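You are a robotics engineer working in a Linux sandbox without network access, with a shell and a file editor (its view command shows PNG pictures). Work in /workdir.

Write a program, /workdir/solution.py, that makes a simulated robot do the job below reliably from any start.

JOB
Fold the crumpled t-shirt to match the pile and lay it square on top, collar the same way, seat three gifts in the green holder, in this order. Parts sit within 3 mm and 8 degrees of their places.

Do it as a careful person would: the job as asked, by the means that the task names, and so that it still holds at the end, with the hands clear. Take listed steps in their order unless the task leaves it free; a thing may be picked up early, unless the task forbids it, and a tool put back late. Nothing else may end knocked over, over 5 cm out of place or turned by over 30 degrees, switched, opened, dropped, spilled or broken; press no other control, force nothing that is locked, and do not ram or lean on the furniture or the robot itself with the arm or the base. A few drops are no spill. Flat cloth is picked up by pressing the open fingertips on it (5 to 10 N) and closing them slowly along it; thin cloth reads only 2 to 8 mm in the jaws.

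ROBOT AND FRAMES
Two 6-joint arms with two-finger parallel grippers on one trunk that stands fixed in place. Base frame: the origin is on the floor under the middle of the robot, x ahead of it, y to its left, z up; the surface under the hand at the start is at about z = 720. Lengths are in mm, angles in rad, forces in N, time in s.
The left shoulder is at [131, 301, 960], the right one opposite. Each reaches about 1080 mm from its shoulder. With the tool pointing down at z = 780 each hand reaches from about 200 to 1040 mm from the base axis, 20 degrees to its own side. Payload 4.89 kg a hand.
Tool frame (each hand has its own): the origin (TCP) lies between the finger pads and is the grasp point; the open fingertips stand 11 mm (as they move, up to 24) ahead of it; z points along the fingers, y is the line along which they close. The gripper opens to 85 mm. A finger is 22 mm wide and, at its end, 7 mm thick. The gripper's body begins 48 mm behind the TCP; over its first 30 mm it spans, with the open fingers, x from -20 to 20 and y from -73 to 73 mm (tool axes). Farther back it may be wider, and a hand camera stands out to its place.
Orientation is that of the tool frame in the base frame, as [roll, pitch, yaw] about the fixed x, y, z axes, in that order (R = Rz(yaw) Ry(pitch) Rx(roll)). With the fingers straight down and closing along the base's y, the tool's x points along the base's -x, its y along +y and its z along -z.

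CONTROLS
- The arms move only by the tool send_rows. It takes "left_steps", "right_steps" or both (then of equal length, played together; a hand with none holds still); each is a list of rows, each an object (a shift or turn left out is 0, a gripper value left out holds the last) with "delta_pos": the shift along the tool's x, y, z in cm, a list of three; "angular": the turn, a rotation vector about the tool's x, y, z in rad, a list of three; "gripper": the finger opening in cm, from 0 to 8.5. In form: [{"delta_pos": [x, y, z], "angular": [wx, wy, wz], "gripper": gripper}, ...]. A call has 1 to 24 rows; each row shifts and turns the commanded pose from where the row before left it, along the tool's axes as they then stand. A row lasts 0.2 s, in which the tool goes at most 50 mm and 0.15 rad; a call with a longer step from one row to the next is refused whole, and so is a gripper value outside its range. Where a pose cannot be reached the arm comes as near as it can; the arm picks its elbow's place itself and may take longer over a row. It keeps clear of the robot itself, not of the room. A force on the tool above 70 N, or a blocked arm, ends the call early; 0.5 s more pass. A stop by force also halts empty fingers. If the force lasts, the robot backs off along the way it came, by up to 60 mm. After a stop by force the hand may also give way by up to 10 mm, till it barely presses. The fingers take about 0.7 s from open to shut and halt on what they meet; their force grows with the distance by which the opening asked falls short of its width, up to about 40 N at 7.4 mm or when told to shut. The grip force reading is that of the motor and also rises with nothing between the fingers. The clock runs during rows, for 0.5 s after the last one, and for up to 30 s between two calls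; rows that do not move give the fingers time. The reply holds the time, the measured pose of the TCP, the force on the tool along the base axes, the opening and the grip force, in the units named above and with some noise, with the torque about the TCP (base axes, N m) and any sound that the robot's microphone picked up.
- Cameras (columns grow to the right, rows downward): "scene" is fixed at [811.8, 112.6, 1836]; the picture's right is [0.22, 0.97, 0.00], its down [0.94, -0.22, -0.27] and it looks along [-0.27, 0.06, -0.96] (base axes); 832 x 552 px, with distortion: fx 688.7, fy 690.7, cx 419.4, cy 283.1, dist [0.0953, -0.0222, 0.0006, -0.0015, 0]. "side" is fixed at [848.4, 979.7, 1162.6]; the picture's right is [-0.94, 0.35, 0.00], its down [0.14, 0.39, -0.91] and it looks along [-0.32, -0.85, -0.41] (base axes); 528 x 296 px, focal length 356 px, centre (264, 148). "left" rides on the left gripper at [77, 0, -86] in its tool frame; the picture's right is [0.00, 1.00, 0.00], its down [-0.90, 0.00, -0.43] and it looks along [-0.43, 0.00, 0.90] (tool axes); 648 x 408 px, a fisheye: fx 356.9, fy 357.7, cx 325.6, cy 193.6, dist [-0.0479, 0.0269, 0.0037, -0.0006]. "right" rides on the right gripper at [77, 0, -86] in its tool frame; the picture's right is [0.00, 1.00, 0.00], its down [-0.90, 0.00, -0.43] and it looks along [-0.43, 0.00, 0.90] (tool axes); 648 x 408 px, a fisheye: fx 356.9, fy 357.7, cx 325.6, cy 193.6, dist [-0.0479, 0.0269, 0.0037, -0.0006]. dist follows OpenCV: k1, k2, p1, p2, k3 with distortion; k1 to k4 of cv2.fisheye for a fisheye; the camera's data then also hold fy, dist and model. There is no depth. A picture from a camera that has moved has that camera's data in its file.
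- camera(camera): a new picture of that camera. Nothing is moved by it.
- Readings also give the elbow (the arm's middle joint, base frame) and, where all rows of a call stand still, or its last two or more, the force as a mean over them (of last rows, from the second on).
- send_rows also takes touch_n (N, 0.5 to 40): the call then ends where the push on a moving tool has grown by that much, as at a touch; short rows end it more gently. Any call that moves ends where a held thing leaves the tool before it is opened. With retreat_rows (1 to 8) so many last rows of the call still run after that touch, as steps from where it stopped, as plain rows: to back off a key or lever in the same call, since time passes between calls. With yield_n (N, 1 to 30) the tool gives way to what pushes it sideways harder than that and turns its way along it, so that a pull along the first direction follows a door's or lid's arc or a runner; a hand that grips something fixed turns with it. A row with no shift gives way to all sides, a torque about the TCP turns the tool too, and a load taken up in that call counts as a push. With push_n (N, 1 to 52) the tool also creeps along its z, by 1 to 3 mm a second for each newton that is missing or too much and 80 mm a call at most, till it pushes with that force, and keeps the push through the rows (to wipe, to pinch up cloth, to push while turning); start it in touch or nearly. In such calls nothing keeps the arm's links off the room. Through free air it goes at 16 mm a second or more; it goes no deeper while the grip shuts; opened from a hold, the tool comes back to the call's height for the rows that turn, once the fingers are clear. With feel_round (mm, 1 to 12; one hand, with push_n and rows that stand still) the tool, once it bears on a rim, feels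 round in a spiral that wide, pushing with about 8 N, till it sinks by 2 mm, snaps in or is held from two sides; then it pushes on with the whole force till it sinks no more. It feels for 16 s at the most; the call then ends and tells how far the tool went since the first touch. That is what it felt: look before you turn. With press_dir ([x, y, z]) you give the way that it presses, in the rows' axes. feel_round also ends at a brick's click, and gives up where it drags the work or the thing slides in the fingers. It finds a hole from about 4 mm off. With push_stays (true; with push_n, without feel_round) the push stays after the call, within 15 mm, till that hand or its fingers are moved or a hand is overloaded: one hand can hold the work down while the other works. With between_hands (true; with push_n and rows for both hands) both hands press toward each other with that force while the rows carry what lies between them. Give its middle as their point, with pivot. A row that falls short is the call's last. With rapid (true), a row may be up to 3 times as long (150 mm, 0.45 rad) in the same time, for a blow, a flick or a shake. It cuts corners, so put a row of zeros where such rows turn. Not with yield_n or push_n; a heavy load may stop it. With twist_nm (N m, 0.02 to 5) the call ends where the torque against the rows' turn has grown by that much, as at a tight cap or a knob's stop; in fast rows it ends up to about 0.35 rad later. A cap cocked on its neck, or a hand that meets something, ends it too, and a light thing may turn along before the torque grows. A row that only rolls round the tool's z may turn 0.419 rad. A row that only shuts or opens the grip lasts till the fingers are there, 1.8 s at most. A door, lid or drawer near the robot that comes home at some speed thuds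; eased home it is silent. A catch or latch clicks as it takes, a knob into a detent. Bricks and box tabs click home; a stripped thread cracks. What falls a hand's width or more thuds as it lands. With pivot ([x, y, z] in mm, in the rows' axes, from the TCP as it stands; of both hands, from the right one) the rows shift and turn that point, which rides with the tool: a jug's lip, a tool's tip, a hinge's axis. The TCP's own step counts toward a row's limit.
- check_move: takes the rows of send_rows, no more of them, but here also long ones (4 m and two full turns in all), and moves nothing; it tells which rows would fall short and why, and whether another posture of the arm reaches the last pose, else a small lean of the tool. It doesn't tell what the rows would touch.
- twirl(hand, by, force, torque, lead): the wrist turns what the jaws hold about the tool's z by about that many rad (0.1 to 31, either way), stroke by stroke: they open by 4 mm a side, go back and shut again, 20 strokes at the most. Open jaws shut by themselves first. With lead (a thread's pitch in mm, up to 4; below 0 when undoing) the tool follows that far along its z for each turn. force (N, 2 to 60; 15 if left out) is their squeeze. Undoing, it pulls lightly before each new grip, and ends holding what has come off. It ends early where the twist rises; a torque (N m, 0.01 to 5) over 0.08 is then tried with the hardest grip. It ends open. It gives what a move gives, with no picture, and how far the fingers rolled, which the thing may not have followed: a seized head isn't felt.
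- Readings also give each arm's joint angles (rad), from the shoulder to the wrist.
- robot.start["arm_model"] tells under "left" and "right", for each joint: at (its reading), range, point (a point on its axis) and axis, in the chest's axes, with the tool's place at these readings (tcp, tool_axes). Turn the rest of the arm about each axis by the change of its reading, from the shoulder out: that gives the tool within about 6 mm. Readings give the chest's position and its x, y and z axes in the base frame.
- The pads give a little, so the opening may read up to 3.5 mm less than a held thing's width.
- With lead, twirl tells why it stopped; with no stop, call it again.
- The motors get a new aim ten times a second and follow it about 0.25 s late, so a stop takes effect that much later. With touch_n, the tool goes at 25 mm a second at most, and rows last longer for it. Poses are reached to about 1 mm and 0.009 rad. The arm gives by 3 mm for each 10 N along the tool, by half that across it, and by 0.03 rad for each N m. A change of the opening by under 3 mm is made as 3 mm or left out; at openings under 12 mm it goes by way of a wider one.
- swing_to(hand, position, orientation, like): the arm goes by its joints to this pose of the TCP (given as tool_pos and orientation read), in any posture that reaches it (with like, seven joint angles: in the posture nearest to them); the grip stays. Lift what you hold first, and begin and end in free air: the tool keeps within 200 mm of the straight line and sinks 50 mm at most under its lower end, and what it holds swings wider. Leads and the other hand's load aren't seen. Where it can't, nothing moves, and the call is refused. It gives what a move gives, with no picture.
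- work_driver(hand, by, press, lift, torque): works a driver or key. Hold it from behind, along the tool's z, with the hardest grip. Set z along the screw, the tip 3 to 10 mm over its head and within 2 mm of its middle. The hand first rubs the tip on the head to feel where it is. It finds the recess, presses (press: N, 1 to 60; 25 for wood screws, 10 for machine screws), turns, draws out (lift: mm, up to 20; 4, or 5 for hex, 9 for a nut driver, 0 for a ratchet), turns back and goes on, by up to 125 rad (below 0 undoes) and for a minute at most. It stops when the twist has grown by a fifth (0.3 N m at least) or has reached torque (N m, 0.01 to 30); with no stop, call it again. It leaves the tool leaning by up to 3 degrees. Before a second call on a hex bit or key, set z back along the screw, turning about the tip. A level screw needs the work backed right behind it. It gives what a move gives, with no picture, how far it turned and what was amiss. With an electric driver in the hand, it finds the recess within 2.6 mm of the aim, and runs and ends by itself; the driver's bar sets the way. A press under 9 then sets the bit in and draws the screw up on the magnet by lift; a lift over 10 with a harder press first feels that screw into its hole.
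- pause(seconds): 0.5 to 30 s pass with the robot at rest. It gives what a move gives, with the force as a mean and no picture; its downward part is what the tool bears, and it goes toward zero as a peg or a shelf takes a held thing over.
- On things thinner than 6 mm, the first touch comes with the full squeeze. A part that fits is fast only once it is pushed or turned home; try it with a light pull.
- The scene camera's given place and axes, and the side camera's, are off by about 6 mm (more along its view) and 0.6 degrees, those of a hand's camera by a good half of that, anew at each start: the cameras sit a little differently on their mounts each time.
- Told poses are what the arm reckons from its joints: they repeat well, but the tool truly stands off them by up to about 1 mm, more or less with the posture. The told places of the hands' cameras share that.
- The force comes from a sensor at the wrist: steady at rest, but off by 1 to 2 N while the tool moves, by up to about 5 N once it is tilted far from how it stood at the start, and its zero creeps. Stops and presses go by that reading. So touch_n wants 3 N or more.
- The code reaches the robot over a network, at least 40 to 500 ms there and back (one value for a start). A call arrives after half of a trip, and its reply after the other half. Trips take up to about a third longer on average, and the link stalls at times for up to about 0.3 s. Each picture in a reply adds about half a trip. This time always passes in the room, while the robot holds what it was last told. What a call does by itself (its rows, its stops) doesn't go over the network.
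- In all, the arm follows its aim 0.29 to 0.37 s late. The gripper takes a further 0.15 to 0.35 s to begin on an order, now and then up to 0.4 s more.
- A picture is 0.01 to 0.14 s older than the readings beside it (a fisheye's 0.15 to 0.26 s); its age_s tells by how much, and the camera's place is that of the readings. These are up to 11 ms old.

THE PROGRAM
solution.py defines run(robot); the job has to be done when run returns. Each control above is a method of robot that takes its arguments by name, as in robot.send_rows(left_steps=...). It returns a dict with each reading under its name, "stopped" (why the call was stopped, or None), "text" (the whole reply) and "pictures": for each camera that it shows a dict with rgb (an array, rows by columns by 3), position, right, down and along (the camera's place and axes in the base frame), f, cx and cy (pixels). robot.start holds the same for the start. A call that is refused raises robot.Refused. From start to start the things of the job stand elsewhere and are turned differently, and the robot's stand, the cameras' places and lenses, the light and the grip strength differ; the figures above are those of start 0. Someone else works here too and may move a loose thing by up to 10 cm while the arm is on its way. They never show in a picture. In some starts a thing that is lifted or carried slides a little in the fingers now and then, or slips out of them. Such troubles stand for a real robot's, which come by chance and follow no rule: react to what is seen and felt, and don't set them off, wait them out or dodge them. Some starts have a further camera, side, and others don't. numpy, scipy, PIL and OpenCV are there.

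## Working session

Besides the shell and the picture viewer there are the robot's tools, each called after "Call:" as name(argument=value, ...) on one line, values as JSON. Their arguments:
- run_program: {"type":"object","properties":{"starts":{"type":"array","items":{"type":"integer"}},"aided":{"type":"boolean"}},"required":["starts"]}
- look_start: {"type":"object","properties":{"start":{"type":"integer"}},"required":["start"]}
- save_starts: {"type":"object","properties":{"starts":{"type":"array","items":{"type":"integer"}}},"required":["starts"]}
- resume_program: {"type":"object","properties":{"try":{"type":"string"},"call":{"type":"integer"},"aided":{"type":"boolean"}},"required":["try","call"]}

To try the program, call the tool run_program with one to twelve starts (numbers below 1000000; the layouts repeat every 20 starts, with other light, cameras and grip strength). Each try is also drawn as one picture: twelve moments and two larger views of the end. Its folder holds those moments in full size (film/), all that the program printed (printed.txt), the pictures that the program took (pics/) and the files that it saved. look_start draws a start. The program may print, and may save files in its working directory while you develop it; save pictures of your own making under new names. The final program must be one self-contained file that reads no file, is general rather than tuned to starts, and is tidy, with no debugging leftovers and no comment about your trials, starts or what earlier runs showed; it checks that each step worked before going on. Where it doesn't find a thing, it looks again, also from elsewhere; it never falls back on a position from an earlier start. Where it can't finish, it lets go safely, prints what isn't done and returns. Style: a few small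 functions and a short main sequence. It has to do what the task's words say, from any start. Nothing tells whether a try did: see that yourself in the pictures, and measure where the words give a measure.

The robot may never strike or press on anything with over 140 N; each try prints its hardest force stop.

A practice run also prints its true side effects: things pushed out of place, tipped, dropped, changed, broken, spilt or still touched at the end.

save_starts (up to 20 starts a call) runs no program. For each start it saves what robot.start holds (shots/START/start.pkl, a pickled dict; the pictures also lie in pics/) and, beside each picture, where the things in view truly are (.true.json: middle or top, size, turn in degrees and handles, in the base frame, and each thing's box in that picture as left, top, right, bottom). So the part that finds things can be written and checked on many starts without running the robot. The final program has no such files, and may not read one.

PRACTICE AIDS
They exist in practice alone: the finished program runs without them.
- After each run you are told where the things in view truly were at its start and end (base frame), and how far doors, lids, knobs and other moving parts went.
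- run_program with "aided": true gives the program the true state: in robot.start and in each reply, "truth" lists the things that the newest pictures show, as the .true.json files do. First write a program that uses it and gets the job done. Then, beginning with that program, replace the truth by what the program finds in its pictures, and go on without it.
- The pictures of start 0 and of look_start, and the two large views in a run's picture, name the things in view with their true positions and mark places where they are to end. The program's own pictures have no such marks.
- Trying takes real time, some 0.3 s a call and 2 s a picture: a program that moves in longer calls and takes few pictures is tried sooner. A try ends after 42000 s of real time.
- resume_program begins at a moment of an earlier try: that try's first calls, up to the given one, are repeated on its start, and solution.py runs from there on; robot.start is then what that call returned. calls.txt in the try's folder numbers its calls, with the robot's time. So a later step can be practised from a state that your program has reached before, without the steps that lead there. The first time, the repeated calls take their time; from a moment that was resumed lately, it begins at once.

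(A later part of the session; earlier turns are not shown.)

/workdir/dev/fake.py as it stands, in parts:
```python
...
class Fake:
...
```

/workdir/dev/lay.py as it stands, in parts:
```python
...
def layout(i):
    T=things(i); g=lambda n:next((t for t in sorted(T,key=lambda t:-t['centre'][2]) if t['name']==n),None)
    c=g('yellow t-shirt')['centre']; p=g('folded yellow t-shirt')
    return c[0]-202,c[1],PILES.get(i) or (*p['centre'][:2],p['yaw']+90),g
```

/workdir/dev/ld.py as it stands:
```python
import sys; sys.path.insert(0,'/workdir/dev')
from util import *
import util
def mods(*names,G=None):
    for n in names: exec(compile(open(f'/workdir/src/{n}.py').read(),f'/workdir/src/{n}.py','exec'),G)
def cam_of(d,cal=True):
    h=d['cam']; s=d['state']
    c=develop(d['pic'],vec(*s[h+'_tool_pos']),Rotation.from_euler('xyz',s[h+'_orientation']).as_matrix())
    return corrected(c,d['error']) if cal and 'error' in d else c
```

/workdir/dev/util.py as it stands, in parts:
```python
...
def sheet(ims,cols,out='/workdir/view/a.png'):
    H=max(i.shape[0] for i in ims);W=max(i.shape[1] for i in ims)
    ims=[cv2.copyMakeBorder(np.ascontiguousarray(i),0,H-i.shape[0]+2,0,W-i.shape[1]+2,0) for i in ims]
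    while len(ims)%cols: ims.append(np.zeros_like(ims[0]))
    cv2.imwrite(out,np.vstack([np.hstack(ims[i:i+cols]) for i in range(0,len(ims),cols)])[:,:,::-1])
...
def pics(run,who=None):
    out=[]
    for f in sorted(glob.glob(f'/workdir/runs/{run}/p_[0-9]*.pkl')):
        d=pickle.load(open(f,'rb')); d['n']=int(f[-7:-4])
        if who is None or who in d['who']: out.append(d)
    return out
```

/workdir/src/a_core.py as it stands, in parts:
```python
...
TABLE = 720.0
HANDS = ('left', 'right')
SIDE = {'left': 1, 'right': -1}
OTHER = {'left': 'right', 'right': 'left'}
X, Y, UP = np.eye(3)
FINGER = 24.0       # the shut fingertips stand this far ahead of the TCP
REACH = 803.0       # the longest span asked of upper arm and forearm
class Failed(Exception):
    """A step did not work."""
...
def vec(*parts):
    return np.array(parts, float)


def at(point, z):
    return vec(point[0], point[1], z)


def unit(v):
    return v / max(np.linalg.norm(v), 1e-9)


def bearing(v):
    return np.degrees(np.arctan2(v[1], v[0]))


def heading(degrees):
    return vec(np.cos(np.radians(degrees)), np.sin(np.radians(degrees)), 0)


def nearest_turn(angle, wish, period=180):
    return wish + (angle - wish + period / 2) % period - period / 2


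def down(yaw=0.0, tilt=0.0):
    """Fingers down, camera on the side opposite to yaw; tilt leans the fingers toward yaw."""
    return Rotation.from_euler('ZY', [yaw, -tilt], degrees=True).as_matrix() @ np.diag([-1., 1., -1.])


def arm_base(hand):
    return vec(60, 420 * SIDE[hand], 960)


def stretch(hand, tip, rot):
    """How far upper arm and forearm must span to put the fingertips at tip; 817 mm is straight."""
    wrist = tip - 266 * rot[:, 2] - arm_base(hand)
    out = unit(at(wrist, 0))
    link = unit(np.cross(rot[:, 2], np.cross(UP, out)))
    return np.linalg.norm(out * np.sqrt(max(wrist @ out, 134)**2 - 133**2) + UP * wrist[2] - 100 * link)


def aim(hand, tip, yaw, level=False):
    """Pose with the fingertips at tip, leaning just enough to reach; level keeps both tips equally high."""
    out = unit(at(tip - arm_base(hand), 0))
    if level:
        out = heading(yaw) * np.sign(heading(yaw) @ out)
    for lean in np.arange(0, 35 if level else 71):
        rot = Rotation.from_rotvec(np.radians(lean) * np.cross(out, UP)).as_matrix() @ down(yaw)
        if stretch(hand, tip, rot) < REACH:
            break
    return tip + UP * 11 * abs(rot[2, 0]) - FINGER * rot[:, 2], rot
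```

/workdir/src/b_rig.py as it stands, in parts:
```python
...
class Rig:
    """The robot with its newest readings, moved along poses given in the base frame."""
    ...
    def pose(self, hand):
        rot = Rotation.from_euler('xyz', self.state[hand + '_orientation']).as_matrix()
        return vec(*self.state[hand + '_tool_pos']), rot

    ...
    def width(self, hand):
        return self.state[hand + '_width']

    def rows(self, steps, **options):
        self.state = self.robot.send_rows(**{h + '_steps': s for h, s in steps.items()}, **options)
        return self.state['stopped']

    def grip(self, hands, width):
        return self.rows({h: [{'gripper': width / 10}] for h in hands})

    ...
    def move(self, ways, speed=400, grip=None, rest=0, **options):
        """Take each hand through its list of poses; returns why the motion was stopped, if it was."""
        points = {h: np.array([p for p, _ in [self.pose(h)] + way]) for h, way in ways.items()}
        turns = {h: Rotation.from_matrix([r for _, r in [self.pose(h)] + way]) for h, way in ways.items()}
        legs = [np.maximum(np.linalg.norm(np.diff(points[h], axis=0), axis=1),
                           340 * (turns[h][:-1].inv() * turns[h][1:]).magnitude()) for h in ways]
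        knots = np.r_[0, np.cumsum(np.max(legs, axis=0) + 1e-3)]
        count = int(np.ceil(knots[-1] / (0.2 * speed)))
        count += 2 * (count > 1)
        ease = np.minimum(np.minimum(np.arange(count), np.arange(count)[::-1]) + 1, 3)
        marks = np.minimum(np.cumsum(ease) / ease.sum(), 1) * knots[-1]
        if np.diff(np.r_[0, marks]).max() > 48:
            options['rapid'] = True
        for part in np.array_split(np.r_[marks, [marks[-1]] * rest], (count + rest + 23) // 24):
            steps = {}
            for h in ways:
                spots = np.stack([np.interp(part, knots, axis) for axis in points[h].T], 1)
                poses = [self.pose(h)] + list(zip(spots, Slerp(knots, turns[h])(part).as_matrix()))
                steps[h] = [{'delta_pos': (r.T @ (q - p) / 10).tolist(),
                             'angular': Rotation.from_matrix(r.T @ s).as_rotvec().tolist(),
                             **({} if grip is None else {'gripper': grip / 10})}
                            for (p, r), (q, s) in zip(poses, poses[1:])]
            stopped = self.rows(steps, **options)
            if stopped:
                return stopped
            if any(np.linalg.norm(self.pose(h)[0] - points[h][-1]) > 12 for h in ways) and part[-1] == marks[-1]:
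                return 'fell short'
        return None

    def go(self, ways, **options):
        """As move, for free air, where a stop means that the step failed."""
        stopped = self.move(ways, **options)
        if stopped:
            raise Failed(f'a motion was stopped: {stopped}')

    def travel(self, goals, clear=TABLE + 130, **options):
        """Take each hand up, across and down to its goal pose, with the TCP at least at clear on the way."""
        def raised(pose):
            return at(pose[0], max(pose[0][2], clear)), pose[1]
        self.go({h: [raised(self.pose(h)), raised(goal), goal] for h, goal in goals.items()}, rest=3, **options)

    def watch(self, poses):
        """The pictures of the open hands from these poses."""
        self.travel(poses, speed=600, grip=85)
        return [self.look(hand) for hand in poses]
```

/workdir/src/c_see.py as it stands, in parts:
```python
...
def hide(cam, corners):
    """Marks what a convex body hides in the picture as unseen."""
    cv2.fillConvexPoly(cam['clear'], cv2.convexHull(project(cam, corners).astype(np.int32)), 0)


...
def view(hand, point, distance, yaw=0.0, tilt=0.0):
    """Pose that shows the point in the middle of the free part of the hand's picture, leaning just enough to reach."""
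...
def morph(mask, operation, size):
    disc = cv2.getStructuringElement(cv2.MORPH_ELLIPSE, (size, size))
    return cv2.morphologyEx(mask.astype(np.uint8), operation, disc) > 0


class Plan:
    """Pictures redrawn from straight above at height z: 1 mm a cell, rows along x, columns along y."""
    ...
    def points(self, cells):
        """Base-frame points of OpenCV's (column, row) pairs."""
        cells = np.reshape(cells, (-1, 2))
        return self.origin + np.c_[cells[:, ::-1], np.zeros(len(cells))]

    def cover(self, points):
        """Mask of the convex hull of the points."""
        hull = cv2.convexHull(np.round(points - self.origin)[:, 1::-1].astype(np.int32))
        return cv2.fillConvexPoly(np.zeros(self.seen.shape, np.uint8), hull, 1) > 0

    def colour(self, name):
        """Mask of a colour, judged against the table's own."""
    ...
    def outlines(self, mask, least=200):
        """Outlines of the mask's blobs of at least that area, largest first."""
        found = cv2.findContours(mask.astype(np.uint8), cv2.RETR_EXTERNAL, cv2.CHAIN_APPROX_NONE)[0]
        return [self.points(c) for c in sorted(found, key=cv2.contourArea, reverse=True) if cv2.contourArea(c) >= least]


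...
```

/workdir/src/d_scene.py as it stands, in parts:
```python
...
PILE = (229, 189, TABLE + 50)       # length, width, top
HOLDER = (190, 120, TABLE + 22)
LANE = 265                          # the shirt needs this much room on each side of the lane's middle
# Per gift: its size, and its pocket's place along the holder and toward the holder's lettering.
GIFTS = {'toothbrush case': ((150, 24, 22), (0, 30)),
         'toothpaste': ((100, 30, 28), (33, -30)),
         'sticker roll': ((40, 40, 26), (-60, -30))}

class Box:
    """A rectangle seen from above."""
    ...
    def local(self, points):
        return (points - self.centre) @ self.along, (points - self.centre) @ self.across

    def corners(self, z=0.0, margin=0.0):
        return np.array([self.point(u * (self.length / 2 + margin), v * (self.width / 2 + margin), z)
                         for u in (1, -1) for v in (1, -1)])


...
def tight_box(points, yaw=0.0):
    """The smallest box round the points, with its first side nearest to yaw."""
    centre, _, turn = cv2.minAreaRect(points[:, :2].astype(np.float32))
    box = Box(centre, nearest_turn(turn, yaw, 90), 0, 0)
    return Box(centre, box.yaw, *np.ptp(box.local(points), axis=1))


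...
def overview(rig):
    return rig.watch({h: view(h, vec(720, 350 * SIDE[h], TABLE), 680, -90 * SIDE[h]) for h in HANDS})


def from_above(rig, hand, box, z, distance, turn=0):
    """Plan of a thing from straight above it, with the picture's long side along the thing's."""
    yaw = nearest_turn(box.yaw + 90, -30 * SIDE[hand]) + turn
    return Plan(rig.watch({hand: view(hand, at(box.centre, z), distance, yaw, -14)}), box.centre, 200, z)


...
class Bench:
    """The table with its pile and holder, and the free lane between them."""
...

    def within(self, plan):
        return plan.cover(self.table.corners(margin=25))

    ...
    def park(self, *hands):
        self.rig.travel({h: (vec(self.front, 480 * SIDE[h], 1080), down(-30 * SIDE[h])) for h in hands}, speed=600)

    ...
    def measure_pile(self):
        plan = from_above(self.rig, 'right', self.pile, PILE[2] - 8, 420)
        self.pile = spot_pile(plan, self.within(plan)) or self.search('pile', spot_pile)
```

View /workdir/view/a.png

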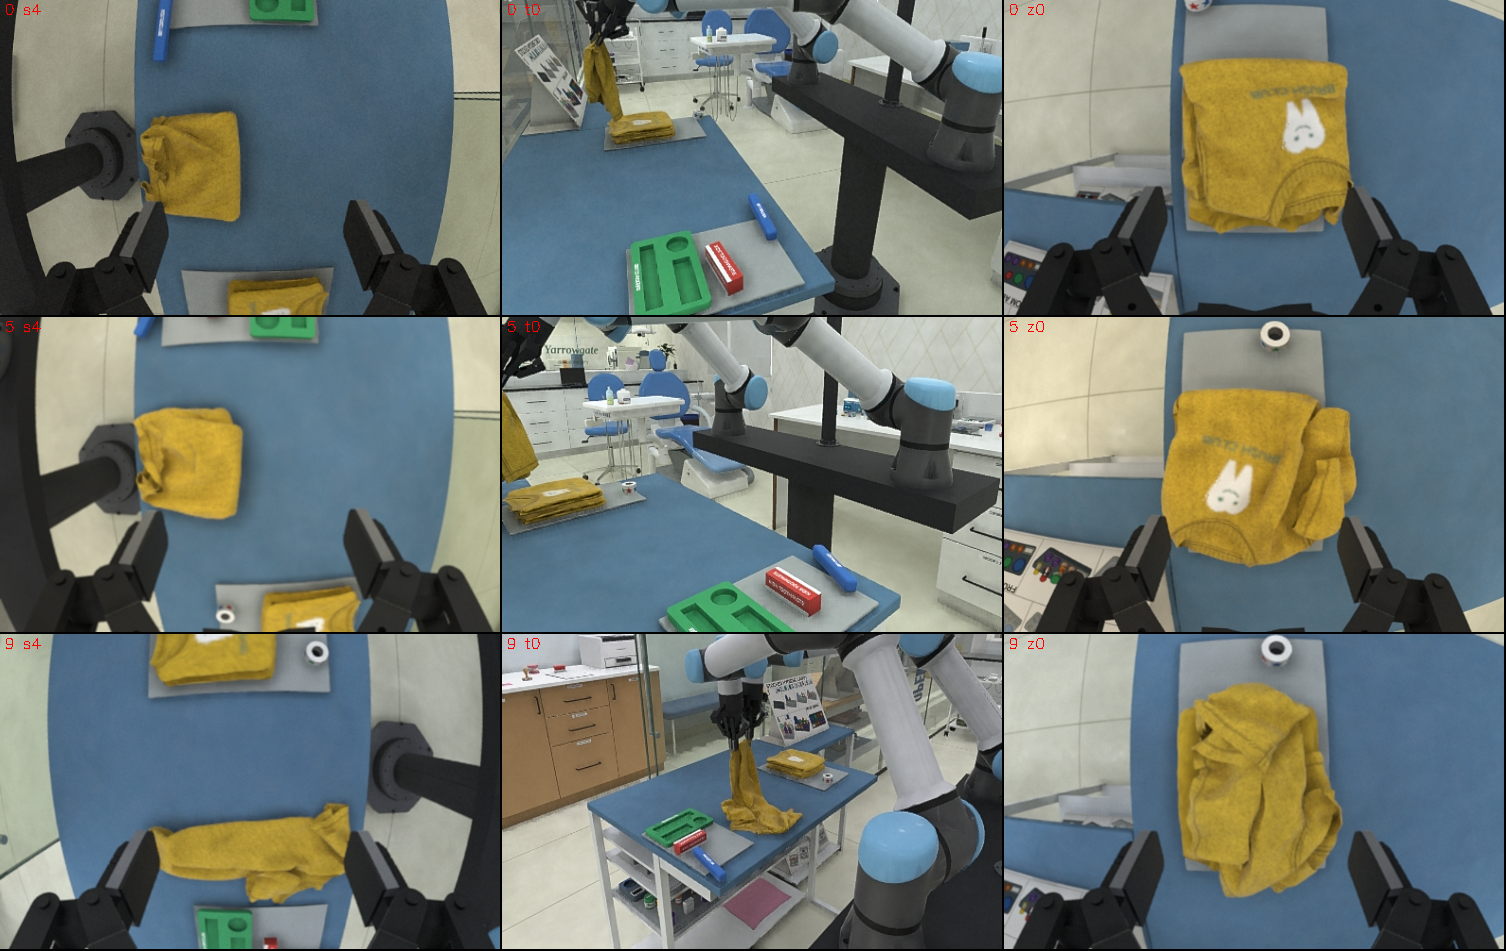

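```bash
cd /workdir; cp -r src /tmp/src_old; python - <<'E'
import re
p='src/a_core.py'; s=open(p).read()
s=s.replace('''def aim(hand, tip, yaw, level=False):
    """Pose with the fingertips at tip, leaning just enough to reach; level keeps both tips equally high."""
    out = unit(at(tip - arm_base(hand), 0))
    if level:
        out = heading(yaw) * np.sign(heading(yaw) @ out)
    for lean in np.arange(0, 35 if level else 71):
        rot = Rotation.from_rotvec(np.radians(lean) * np.cross(out, UP)).as_matrix() @ down(yaw)
        if stretch(hand, tip, rot) < REACH:
            break
    return tip + UP * 11 * abs(rot[2, 0]) - FINGER * rot[:, 2], rot
''','''def aim(hand, tip, yaw, level=False, least=0):
    """Pose with the fingertips at tip, leaning just enough to reach; level keeps both tips equally high."""
    out = unit(at(tip - arm_base(hand), 0))
    if level:
        out = heading(yaw) * np.sign(heading(yaw) @ out)
    for lean in np.arange(least, 35 if level else 81):
        rot = Rotation.from_rotvec(np.radians(lean) * np.cross(out, UP)).as_matrix() @ down(yaw)
        if stretch(hand, tip, rot) < REACH:
            break
    return tip + UP * 11 * abs(rot[2, 0]) - FINGER * rot[:, 2], rot


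def shortfall(hand, pose):
    return stretch(hand, pose[0] + FINGER * pose[1][:, 2], pose[1]) - REACH
''')
open(p,'w').write(s)
p='src/c_see.py'; s=open(p).read()
s=s.replace('''    def cover(self, points):
        """Mask of the convex hull of the points."""
        hull = cv2.convexHull(np.round(points - self.origin)[:, 1::-1].astype(np.int32))
        return cv2.fillConvexPoly(np.zeros(self.seen.shape, np.uint8), hull, 1) > 0
''','''    def cover(self, outline):
        """Mask of what the outline encloses."""
        cells = np.round(outline - self.origin)[:, 1::-1].astype(np.int32)
        return cv2.fillPoly(np.zeros(self.seen.shape, np.uint8), [cells], 1) > 0
''')
open(p,'w').write(s)
p='src/d_scene.py'; s=open(p).read()
s=s.replace("for u in (1, -1) for v in (1, -1)])","for u, v in ((1, 1), (1, -1), (-1, -1), (-1, 1))])")
s=s.replace('''(33, -30)),''','''(-33, -30)),''').replace("(-60, -30))}","(60, -30))}")
s=s.replace('''    def within(self, plan):''','''    def lane(self, x, y=0.0, z=TABLE):
        """The point x behind the table's front edge and y to the left of the lane's middle."""
        return vec(self.front + x, self.mid + y, z)

    def within(self, plan):''')
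open(p,'w').write(s)
E
cat > src/f_cloth.py <<'E'


# ---------------------------------------------------------------- seeing and handling cloth

class Cloth:
    """The shirt as it lies, seen from above."""

    def __init__(self, plan):
        blobs = plan.outlines(morph(morph(plan.colour('yellow'), cv2.MORPH_CLOSE, 5), cv2.MORPH_OPEN, 5), 3000)
        if not blobs:
            raise Failed('the shirt was not found')
        self.outline = blobs[0]
        inside = plan.cover(self.outline)
        self.cells = plan.cells[inside]
        self.centre = self.cells.mean(0)
        self.logo = plan.cells[morph(plan.colour('pale') & inside, cv2.MORPH_OPEN, 7)]

    def tip(self, way, outward=0.0):
        """The point that lies farthest along way (and from the middle), and the way into the cloth from there."""
        offsets = self.outline - self.centre
        point = self.outline[np.argmax(offsets @ way + outward * np.linalg.norm(offsets, axis=1))]
        return point, unit(self.cells[np.linalg.norm(self.cells - point, axis=1) < 40].mean(0) - point)

    def edge(self, point, way, width=10):
        """Where the cloth ends along way, in the band of that half width through point."""
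        band = self.cells[np.abs((self.cells - point) @ np.cross(UP, way)) < width]
        if not len(band):
            raise Failed('the shirt is out of shape')
        return at(point + way * np.percentile((band - point) @ way, 99.8), TABLE)


def survey(bench, point=None, hands=HANDS, z=TABLE + 4):
    """Looks at the cloth round a point from both sides."""
    point = bench.lane(240) if point is None else point
    poses = {h: view(h, point + 120 * SIDE[h] * (len(hands) - 1) * Y, 260 + 130 * len(hands), -90 * SIDE[h]) for h in hands}
    cams = bench.rig.watch(poses)
    for cam in cams:
        hide(cam, np.r_[bench.pile.corners(TABLE, 12), bench.pile.corners(PILE[2], 12)])
    return Cloth(Plan(cams, point, 420, z))


def jaw_yaw(hand, point, inward):
    """The yaw that closes most nearly along inward and still lets both fingertips reach the point."""
    out = bearing(point - arm_base(hand))
    for yaw in np.linspace(nearest_turn(bearing(inward) + 90, out), out, 19):
        if shortfall(hand, aim(hand, point, yaw, level=True)) < 3:
            break
    return yaw


def pinch(rig, spots, opening=32, bite=26, lean=0):
    """Pinches the cloth's edge; spots gives each hand its point there and the way inward. Returns the hands' yaws."""
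    yaws, ways, poses = {}, {}, {}
    for h, (point, inward) in spots.items():
        yaws[h] = jaw_yaw(h, point, inward)
        ways[h] = heading(yaws[h] + 90) * np.sign(heading(yaws[h] + 90) @ inward + 1e-6)
        middle = at(point + inward * bite - ways[h] * opening / 2, point[2])
        poses[h] = [aim(h, middle + z * UP, yaws[h], True, lean) for z in (35, 3)]
    rig.travel({h: poses[h][0] for h in spots}, speed=600, grip=opening)
    rig.move({h: poses[h][1:] for h in spots}, speed=50, touch_n=12)
    # The hand follows the outer finger, so that the inner one stays where it presses.
    rig.rows({h: [{}] * 2 + [{'delta_pos': (rig.pose(h)[1].T @ ways[h] * opening / 60).tolist(), 'gripper': opening * share}
                             for share in (0.06, 0, 0)] for h in spots}, push_n=7)
    if not all(holds(rig, h) for h in spots):
        raise Failed('the fingers did not catch the cloth')
    return yaws


def holds(rig, hand):
    return 0.8 < rig.width(hand) < 15


def carry(rig, paths, speed=200, lean=0):
    """Takes the pinched cloth along; paths gives each hand its list of fingertip points and yaws."""
    rig.go({h: [aim(h, tip, yaw, least=lean) for tip, yaw in path] for h, path in paths.items()}, speed=speed)
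    if not all(holds(rig, h) for h in paths):
        raise Failed('the cloth slipped out of the fingers')


def release(rig, ways, opening=18):
    """Opens a little and leaves along each hand's way, which strokes the pinched edge flat."""
    rig.grip(ways, opening)
    poses = {h: rig.pose(h) for h in ways}
    rig.go({h: [(pos + 18 * ways[h] + z * UP, rot) for z in (5, 60)] for h, (pos, rot) in poses.items()}, speed=200, grip=opening + 12)


def drop_in_lane(bench):
    """Lays whatever cloth the hands still hold in the middle of the lane."""
    rig = bench.rig
    holding = [h for h in HANDS if holds(rig, h) and rig.tip(h)[2] > TABLE + 20]
    empty = [h for h in HANDS if h not in holding]
    if empty:
        rig.grip(empty, 30)
        bench.park(*empty)
    if holding:
        rig.move({h: [aim(h, at(rig.tip(h), 1200), 0, least=15)] +
                  [aim(h, bench.lane(x, 100 * SIDE[h], z), 0, least=15) for x, z in ((300, 1200), (180, 780))] for h in holding})
        rig.grip(holding, 40)


# ---------------------------------------------------------------- opening the shirt out

def take_ends(bench, side):
    """Lifts the shirt by a tip on that side and trails it, so that the other hand can take its far end."""
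    rig = bench.rig
    cloth = survey(bench)
    bench.park('right')
    point, inward = cloth.tip(0.25 * side * Y, outward=1)
    pinch(rig, {'left': (at(point, TABLE), inward)})
    tail, way = bench.lane(270, -140), heading(115)
    carry(rig, {'left': [(at(cloth.centre + (point - cloth.centre) / 2, 1000), -30), (at(cloth.centre, 1300), -30), (at(tail, 1300), -30)]}, 400)
    carry(rig, {'left': [(at(tail, 1240), -30), (at(tail + 360 * way, 1030), 0)]}, 250)
    point, inward = survey(bench, tail + 50 * way, ['right']).tip(-way)
    span = np.linalg.norm(rig.tip('left') - point) - 25
    pinch(rig, {'right': (at(point, TABLE), inward)})
    return min(span, 440)


def take_sleeves(bench, cloth):
    """On a shirt that lies folded along its diagonal, takes the far sleeve and the near one on the other side."""
    far = max(HANDS, key=lambda h: (cloth.tip(X + 0.6 * SIDE[h] * Y)[0] - cloth.centre) @ (X + 0.6 * SIDE[h] * Y))
    tips = {far: cloth.tip(X + 0.6 * SIDE[far] * Y), OTHER[far]: cloth.tip(-0.6 * X - SIDE[far] * Y)}
    pinch(bench.rig, {h: (at(point, TABLE), inward) for h, (point, inward) in tips.items()})
    return min(np.linalg.norm(tips['left'][0] - tips['right'][0]) - 20, 400)


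def lay_out(bench, span):
    """Spreads the shirt between the hands and draws it down onto the table toward the robot."""
    rig = bench.rig
    carry(rig, {h: [(at(rig.tip(h), max(rig.tip(h)[2], 950)), 0), (bench.lane(300, SIDE[h] * span / 2, 1150), 0),
                    (bench.lane(390, SIDE[h] * span / 2, 1130), 0)] for h in HANDS}, 350)
    carry(rig, {h: [(bench.lane(x, SIDE[h] * span * share / 2, z), 0)
                    for x, z, share in ((400, 1080, 1), (90, 800, 1), (55, 770, 0.95), (55, 740, 0.85))] for h in HANDS})
    release(rig, {h: SIDE[h] * Y for h in HANDS})
    return survey(bench)


def find_hem(cloth):
    """The hem as a box without length, if it lies straight along the cloth's far side."""
    left, right = [cloth.tip(X + side * Y)[0] for side in (1, -1)]
    hem = Box((left + right) / 2, bearing(left - right) - 90, 0, np.linalg.norm(left - right))
    u, v = hem.local(cloth.cells)
    filled = np.sum((u > -90) & (u < -10) & (np.abs(v) < hem.width / 2 - 10)) / (80 * (hem.width - 20))
    log('hem', hem.centre, hem.yaw, hem.width, 'over', u.max(), 'fill', round(filled, 2))  #dev
    return hem if 255 < hem.width < 335 and abs(hem.yaw) < 35 and u.max() < 22 and filled > 0.9 else None


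def lay_by_hem(bench, hem):
    """Hangs the shirt by its hem in front of the table and draws it over the edge, which smooths it."""
    rig = bench.rig
    pinch(rig, {h: (hem.point(-16, SIDE[h] * hem.width / 2, TABLE), -SIDE[h] * hem.across) for h in HANDS})
    half = min(hem.width / 2 - 16, 134)
    for path, speed in ((((280, 900), (50, 1120), (-40, 1170)), 350), (((-40, 1000), (130, 860), (366, 770), (426, 730)), 200)):
        carry(rig, {h: [(bench.lane(x, SIDE[h] * half, z), 0) for x, z in path] for h in HANDS}, speed)
    release(rig, {h: SIDE[h] * Y for h in HANDS})
    return survey(bench)


def find_body(cloth):
    """The box from collar to hem, if the shirt lies flat with its hem on the far side."""
    hem = find_hem(cloth)
    if not hem:
        return None
    u, v = hem.local(cloth.cells)
    neck = hem.point(u.min(), np.mean(np.percentile(v[u < u.min() + 45], [2, 98])))
    body = Box((neck + hem.centre) / 2, bearing(hem.centre - neck), -u.min(), hem.width)
    u, v = body.local(cloth.cells)
    filled = np.sum((np.abs(u - 25) < 175) & (np.abs(v) < 145)) / (350 * 290)
    log('body', body.centre, body.yaw, body.length, body.width, 'fill', round(filled, 3), 'logo', len(cloth.logo))  #dev
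    return body if 405 < body.length < 460 and filled > 0.975 and abs(body.yaw - hem.yaw) < 6 else None


def open_out(bench):
    """Lays the shirt flat on its front, with the collar toward the robot."""
    side = 1
    for _ in range(6):
        try:
            cloth = lay_out(bench, take_ends(bench, side))
            for _ in range(2):
                if not find_hem(cloth):
                    cloth = lay_out(bench, take_sleeves(bench, cloth))
            for _ in range(2):
                hem = find_hem(cloth)
                if not hem:
                    break
                cloth = lay_by_hem(bench, hem)
                side = -1 if len(cloth.logo) > 1000 else 1
                if side < 0:
                    break
                if find_body(cloth):
                    return cloth
        except Failed:
            drop_in_lane(bench)
    raise Failed('the shirt could not be opened out')


# ---------------------------------------------------------------- folding and stacking

CREASE = 90     # the side folds lie this far from the shirt's middle


def fold(rig, spots, crease, way, height, lean=0, **jaws):
    """Turns the cloth at spots over, along way, about the line through crease."""
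    yaws = pinch(rig, spots, lean=lean, **jaws)
    paths = {}
    for h, yaw in yaws.items():
        start, turn = rig.tip(h), 2 * (nearest_turn(bearing(way) + 90, yaw) - yaw)
        half = (crease - start) @ way
        paths[h] = [(at(start + way * half * (1 - np.cos(a)), TABLE + height * a / np.pi + (0.6 * half + 10) * np.sin(a)), yaw + turn * a / np.pi)
                    for a in np.linspace(0, np.pi, 9)[1:]]
    carry(rig, paths, 170, lean)
    release(rig, {h: way for h in spots})


def fold_side(bench, cloth, body, hand):
    """Folds in one side, by its corner of the hem and its shoulder."""
    out = SIDE[hand] * body.across
    spots = {hand: (cloth.edge(body.point(body.length / 2 - 22, 0), out), -out),
             OTHER[hand]: (cloth.edge(body.point(body.length / 2 - SHOULDER, 0), out, 5), -out)}
    fold(bench.rig, spots, body.centre + CREASE * out, -out, 14)


def tuck_in(bench, body):
    """Folds in what still sticks out at the sides."""
    for _ in range(4):
        cloth = survey(bench, at(body.centre, TABLE))
        over = {h: (cloth.tip(SIDE[h] * body.across)[0] - body.centre) @ body.across * SIDE[h] - CREASE for h in HANDS}
        hand = max(over, key=over.get)
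        log('over', {h: round(o) for h, o in over.items()})  #dev
        if over[hand] < 15:
            return cloth
        out = SIDE[hand] * body.across
        fold(bench.rig, {hand: (at(cloth.tip(out)[0], TABLE), -out)}, body.centre + min(CREASE, CREASE + over[hand] - 38) * out, -out, 18)
    raise Failed('the sides did not stay folded')


def fold_half(bench, cloth, body):
    """Folds the hem up to the shoulders."""
    spots = {h: (cloth.edge(body.point(0, 62 * SIDE[h]), body.along), -body.along) for h in HANDS}
    fold(bench.rig, spots, body.point(18, 0), -body.along, 24, lean=14)
    cloth = survey(bench, body.point(-100, 0, TABLE), z=TABLE + 10)
    packet = tight_box(cloth.outline, body.yaw)
    log('packet', packet.centre, packet.yaw, packet.length, packet.width, round(len(cloth.cells) / packet.length / packet.width, 2))  #dev
    if abs(packet.length - PILE[0]) > 30 or abs(packet.width - PILE[1]) > 30:
        raise Failed('the folded shirt does not match the pile')
    return cloth, packet


def stack(bench, cloth, packet):
    """Lifts the packet by its fold and draws it down onto the pile from the far end, which brings the collar on top."""
    rig, pile = bench.rig, bench.pile
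    spots = {h: (cloth.edge(packet.point(0, 70 * SIDE[h]), packet.along), -packet.along) for h in HANDS}
    pinch(rig, spots, opening=42, bite=34, lean=14)
    half = np.linalg.norm(rig.tip('left') - rig.tip('right')) / 2
    hang, near = packet.length - 25, 25 - packet.length / 2

    def paths(box, points):
        return {h: [(box.point(u, SIDE[h] * half, z), box.yaw - 90 * SIDE[h]) for u, z in points] for h in HANDS}
    lift = paths(packet, [(packet.length / 2 - 80, 830), (-packet.length / 2 + 50, 950), (-packet.length / 2 + 50, 1010)])
    over = paths(pile, [(near + hang, 1010)])
    carry(rig, {h: lift[h] + within_reach(h, over[h]) for h in HANDS}, 250, 14)
    lay = paths(pile, [(near + hang, PILE[2] + hang), (near + 25, PILE[2] + 45), (near, PILE[2] + 14)])
    carry(rig, {h: within_reach(h, lay[h]) for h in HANDS}, 120, 14)
    release(rig, {h: -pile.along for h in HANDS}, 24)


def within_reach(hand, path):
    """The path with its points drawn toward the arm as far as needed."""
    return [(tip - unit(at(tip - arm_base(hand), 0)) * max(shortfall(hand, aim(hand, tip, yaw)), 0), yaw) for tip, yaw in path]


def shirt_job(bench):
    cloth = open_out(bench)
    body = find_body(cloth)
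    for hand in HANDS:
        fold_side(bench, cloth, body, hand)
    cloth, packet = fold_half(bench, tuck_in(bench, body), body)
    bench.park('left')
    bench.measure_pile()
    cloth = survey(bench, at(packet.centre, TABLE), z=TABLE + 10)
    stack(bench, cloth, tight_box(cloth.outline, packet.yaw))
    bench.park('left')
    from_above(bench.rig, 'right', bench.pile, PILE[2], 420)
E
cat > /tmp/t.py <<'E'
exec(open('/workdir/dev/ld.py').read()); mods('a_core','b_rig','c_see','d_scene','e_gifts','f_cloth',G=globals())
import fake,lay
log=lambda *a:None
class FC(Cloth):
    def __init__(s,pts):
        o=np.array(pts,float); lo=np.floor(o.min(0))-5
        m=cv2.fillPoly(np.zeros((900,900),np.uint8),[np.int32((o-lo)[:,1::-1])],1)
        s.cells=np.c_[np.argwhere(m)+lo[:2],np.full(m.sum(),724)]; c=cv2.findContours(m,0,1)[0][0][:,0,::-1]
        s.outline=np.c_[c+lo[:2],np.full(len(c),724)]; s.centre=s.cells.mean(0); s.logo=[]
Rig.look=lambda s,h:None; hide=lambda *a:0; Plan=lambda *a:None
SHOULDER=float(sys.argv[1])
for i in range(20):
    x0,yc,p,g=lay.layout(i); r=Rig(fake.Fake(i)); b=Bench.__new__(Bench); b.rig=r; b.front=x0-30; b.pile=Box(p[:2],p[2],229,189); b.holder=Box((x0+265,yc+366),270,190,120)
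    b.mid=(b.pile.corners(margin=10)[:, 1].max() + b.holder.corners()[:, 1].min()) / 2
    L=lambda pts:FC([b.lane(*q) for q in pts]); sym=lambda pts:L(pts+[(x,-y) for x,y in pts[::-1]])
    heap=FC([(x0+202+a,yc+c,724) for a,c in ((-55,135),(-20,100),(100,80),(110,-80),(-90,-100),(-90,60))])
    tail=L([(260,-100),(260,50),(100,200),(100,0)]); diag=L([(50,210),(50,-210),(340,-120),(320,0)]); s1=sym([(50,190),(370,157)])
    flat=sym([(8,55),(48,135),(150,195),(180,157),(440,157)]); strip=sym([(8,55),(25,90),(440,90)]); pk_=sym([(8,55),(25,90),(235,90)])
    seq=iter([heap,tail,diag,s1,flat,strip,pk_,pk_]); Cloth=lambda p:next(seq)
    b.measure_pile=lambda:from_above(r,'right',b.pile,762,420)
    overview(r)
    shirt_job(b); print(i,'front',b.front,'mid',round(b.mid),'yc',yc,'clock',round(r.state['clock']))
E
python /tmp/t.py 365 2>&1 | cut -c1-170
```

```text
  0 shirt_job/fold_side/fold/pinch gap -64 2 10
0 front 525.0 mid 124 yc 106.0 clock 148
  1 shirt_job/fold_side/fold/pinch gap -57 2 10
1 front 425.0 mid -66 yc -94.0 clock 147
  2 shirt_job/fold_side/fold/pinch gap -60 2 10
2 front 475.0 mid 14 yc -45.0 clock 147
  3 shirt_job/fold_side/fold/pinch gap -61 2 10
3 front 475.0 mid 47 yc 6.0 clock 147
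  4 shirt_job/fold_side/fold/pinch gap -60 2 10
4 front 525.0 mid 40 yc 6.0 clock 147
  5 shirt_job/fold_side/fold/pinch gap -63 2 10
  5 shirt_job/tuck_in/survey short 24 right 0 [840.  96. 853.] [0.44 1.42 0.   0.03 1.48 1.56 0.42]
5 front 425.0 mid 130 yc 106.0 clock 148
  6 shirt_job/fold_side/fold/pinch gap -59 2 10
6 front 525.0 mid 78 yc 5.0 clock 147
  7 shirt_job/fold_side/fold/pinch gap -60 2 10
7 front 525.0 mid -3 yc -45.0 clock 147
  8 shirt_job/fold_side/fold/pinch short 5 left 0 [939.  45. 850.] [0.26 1.42 0.   0.03 1.6  1.55 0.26]
  8 shirt_job/fold_side/fold/pinch gap -61 2 10
8 front 525.0 mid 13 yc -45.0 clock 147
  9 shirt_job/fold_side/fold/pinch short 8 left 0 [892.  37. 850.] [0.28 1.4  0.   0.03 1.42 1.57 0.28]
  9 shirt_job/fold_side/fold/pinch gap -59 2 10
9 front 475.0 mid 6 yc -45.0 clock 147
  10 shirt_job/fold_side/fold/pinch gap -67 2 10
10 front 475.0 mid 145 yc 105.0 clock 147
  11 shirt_job/fold_side/fold/pinch gap -62 2 10
11 front 525.0 mid -81 yc -95.0 clock 147
  12 shirt_job/fold_side/fold/pinch gap -66 2 10
12 front 525.0 mid 131 yc 106.0 clock 148
  13 shirt_job/fold_side/fold/pinch gap -58 2 10
13 front 525.0 mid 68 yc 5.0 clock 147
  14 shirt_job/fold_side/fold/pinch gap -68 2 10
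14 front 475.0 mid 163 yc 105.0 clock 147
  15 shirt_job/fold_side/fold/pinch gap -60 2 10
15 front 525.0 mid 40 yc 5.0 clock 147
  16 shirt_job/fold_side/fold/pinch gap -57 3 10
16 front 425.0 mid -80 yc -95.0 clock 147
  17 shirt_job/fold_side/fold/pinch gap -58 3 10
17 front 425.0 mid -84 yc -95.0 clock 148
  18 shirt_job/fold_side/fold/pinch gap -60 2 10
18 front 525.0 mid 80 yc 55.0 clock 147
  19 shirt_job/fold_side/fold/pinch gap -58 2 10
19 front 525.0 mid -29 yc -95.0 clock 147
```

```bash
cd /workdir; python - <<'E'
p='src/a_core.py'; s=open(p).read()
s=s.replace('''def shortfall(hand, pose):
    return stretch(hand, pose[0] + FINGER * pose[1][:, 2], pose[1]) - REACH
''','''def shortfall(hand, pose):
    return stretch(hand, pose[0] + FINGER * pose[1][:, 2], pose[1]) - REACH


def within_reach(hand, pose):
    """The pose, drawn toward the arm's base as far as needed."""
    return pose[0] - unit(at(pose[0] - arm_base(hand), 0)) * max(shortfall(hand, pose) - 4, 0), pose[1]
''')
open(p,'w').write(s)
p='src/b_rig.py'; s=open(p).read()
s=s.replace("poses = [self.pose(h)] + list(zip(spots, Slerp(knots, turns[h])(part).as_matrix()))","poses = [self.pose(h)] + [within_reach(h, pose) for pose in zip(spots, Slerp(knots, turns[h])(part).as_matrix())]")
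open(p,'w').write(s)
p='src/d_scene.py'; s=open(p).read()
s=s.replace("LANE = 265 ","LANE = 240 ")
open(p,'w').write(s)
p='src/f_cloth.py'; s=open(p).read()
s=s.replace("rig.go({h: [aim(h, tip, yaw, least=lean) for","rig.go({h: [within_reach(h, aim(h, tip, yaw, least=lean)) for")
s=s.replace("{h: lift[h] + within_reach(h, over[h]) for h in HANDS}","{h: lift[h] + over[h] for h in HANDS}").replace("{h: within_reach(h, lay[h]) for h in HANDS}","lay")
a=s.index("def within_reach"); b=s.index("def shirt_job"); s=s[:a]+s[b:]
s=s.replace('''    for hand in HANDS:
        fold_side(bench, cloth, body, hand)
''','''    fold_side(bench, cloth, body, 'left')
    fold_side(bench, survey(bench, at(body.centre, TABLE)), body, 'right')
''')
s=s.replace("    rig.travel({h: poses[h][0] for h in spots}, speed=600, grip=opening)","    rig.travel({h: poses[h][0] for h in spots}, clear=TABLE + 110, speed=600, grip=opening)")
s=s.replace("    carry(rig, lay, 120, 14)","    log('short', [round(shortfall(h, aim(h, *lay[h][0]))) for h in HANDS])  #dev\n    carry(rig, lay, 120, 14)")
open(p,'w').write(s)
E
sed -i 's/seq=iter(\[heap,tail,diag,s1,flat,strip,pk_,pk_\])/seq=iter([heap,tail,diag,s1,flat,flat,strip,pk_,pk_])/; s/^log=lambda \*a:None/log=lambda *a:a[0]=="short" and print(*a,end=" ")/' /tmp/t.py; python /tmp/t.py 365 2>&1 | cut -c1-170
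cat > /tmp/v.py <<'E'
exec(open('/workdir/dev/ld.py').read()); mods('a_core','b_rig','c_see','d_scene','e_gifts','f_cloth',G=globals())
import lay
log=lambda *a:print(*[np.round(x,1) if isinstance(x,(np.ndarray,float)) else x for x in a])
def rgbplan(cams,plan):
    cs=[{**c,'tint':c['rgb'].astype(np.float32)} for c in cams]
    return np.ascontiguousarray(np.uint8(Plan(cs,plan.cells[len(plan.cells)//2,len(plan.cells)//2],len(plan.cells)//2,plan.origin[2]).tint))
def px(plan,p): return tuple(int(v) for v in (p-plan.origin)[1::-1])
ims=[]
for run in ('009_start40','009_start41','009_start43','009_start46','009_start51','009_start57'):
    ds=pics(run)[:2]; cams=[cam_of(d) for d in ds]; x0,yc,p,g=lay.layout(int(run[-2:])%20)
    for c in cams: B=Box(p[:2],p[2],229,189); hide(c,np.r_[B.corners(720,12),B.corners(770,12)])
    plan=Plan(cams,vec(x0+202,yc),200,724); cl=Cloth(plan); im=rgbplan(cams,plan)
    q,n=cl.tip(.25*Y,1); cv2.line(im,px(plan,q),px(plan,q+26*n),(255,0,0),2); print(run,np.round(q-vec(x0+202,yc,0)),round(bearing(n)))
    ims.append(im[::-1,::-1])
sheet(ims,3)
E
python /tmp/v.py
```

```text
short [0, -3] 0 front 525.0 mid 124 yc 106.0 clock 150
short [1, -102] 1 front 425.0 mid -66 yc -94.0 clock 150
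short [-2, -29] 2 front 475.0 mid 14 yc -45.0 clock 149
short [1, -3] 3 front 475.0 mid 47 yc 6.0 clock 149
short [0, -3] 4 front 525.0 mid 40 yc 6.0 clock 149
short [-2, -2] 5 front 425.0 mid 130 yc 106.0 clock 150
short [-2, 0] 6 front 525.0 mid 78 yc 5.0 clock 149
short [36, -3] 7 front 525.0 mid -3 yc -45.0 clock 150
short [-1, -2] 8 front 525.0 mid 13 yc -45.0 clock 149
short [-1, -16] 9 front 475.0 mid 6 yc -45.0 clock 149
short [0, -5] 10 front 475.0 mid 145 yc 105.0 clock 150
short [64, -15] 11 front 525.0 mid -81 yc -95.0 clock 150
short [1, -4] 12 front 525.0 mid 131 yc 106.0 clock 150
short [1, -1] 13 front 525.0 mid 68 yc 5.0 clock 149
short [0, 0] 14 front 475.0 mid 163 yc 105.0 clock 150
short [-1, -2] 15 front 525.0 mid 40 yc 5.0 clock 149
short [7, -84] 16 front 425.0 mid -80 yc -95.0 clock 151
short [57, -47] 17 front 425.0 mid -84 yc -95.0 clock 151
short [-1, -3] 18 front 525.0 mid 80 yc 55.0 clock 149
short [27, -3] 19 front 525.0 mid -29 yc -95.0 clock 150
009_start40 [-57. 120. 724.] -73
009_start41 [-56. 116. 724.] -66
009_start43 [-57. 115. 724.] -72
009_start46 [-56. 115. 724.] -75
009_start51 [-50. 121. 724.] -76
009_start57 [-60. 118. 724.] -70
```

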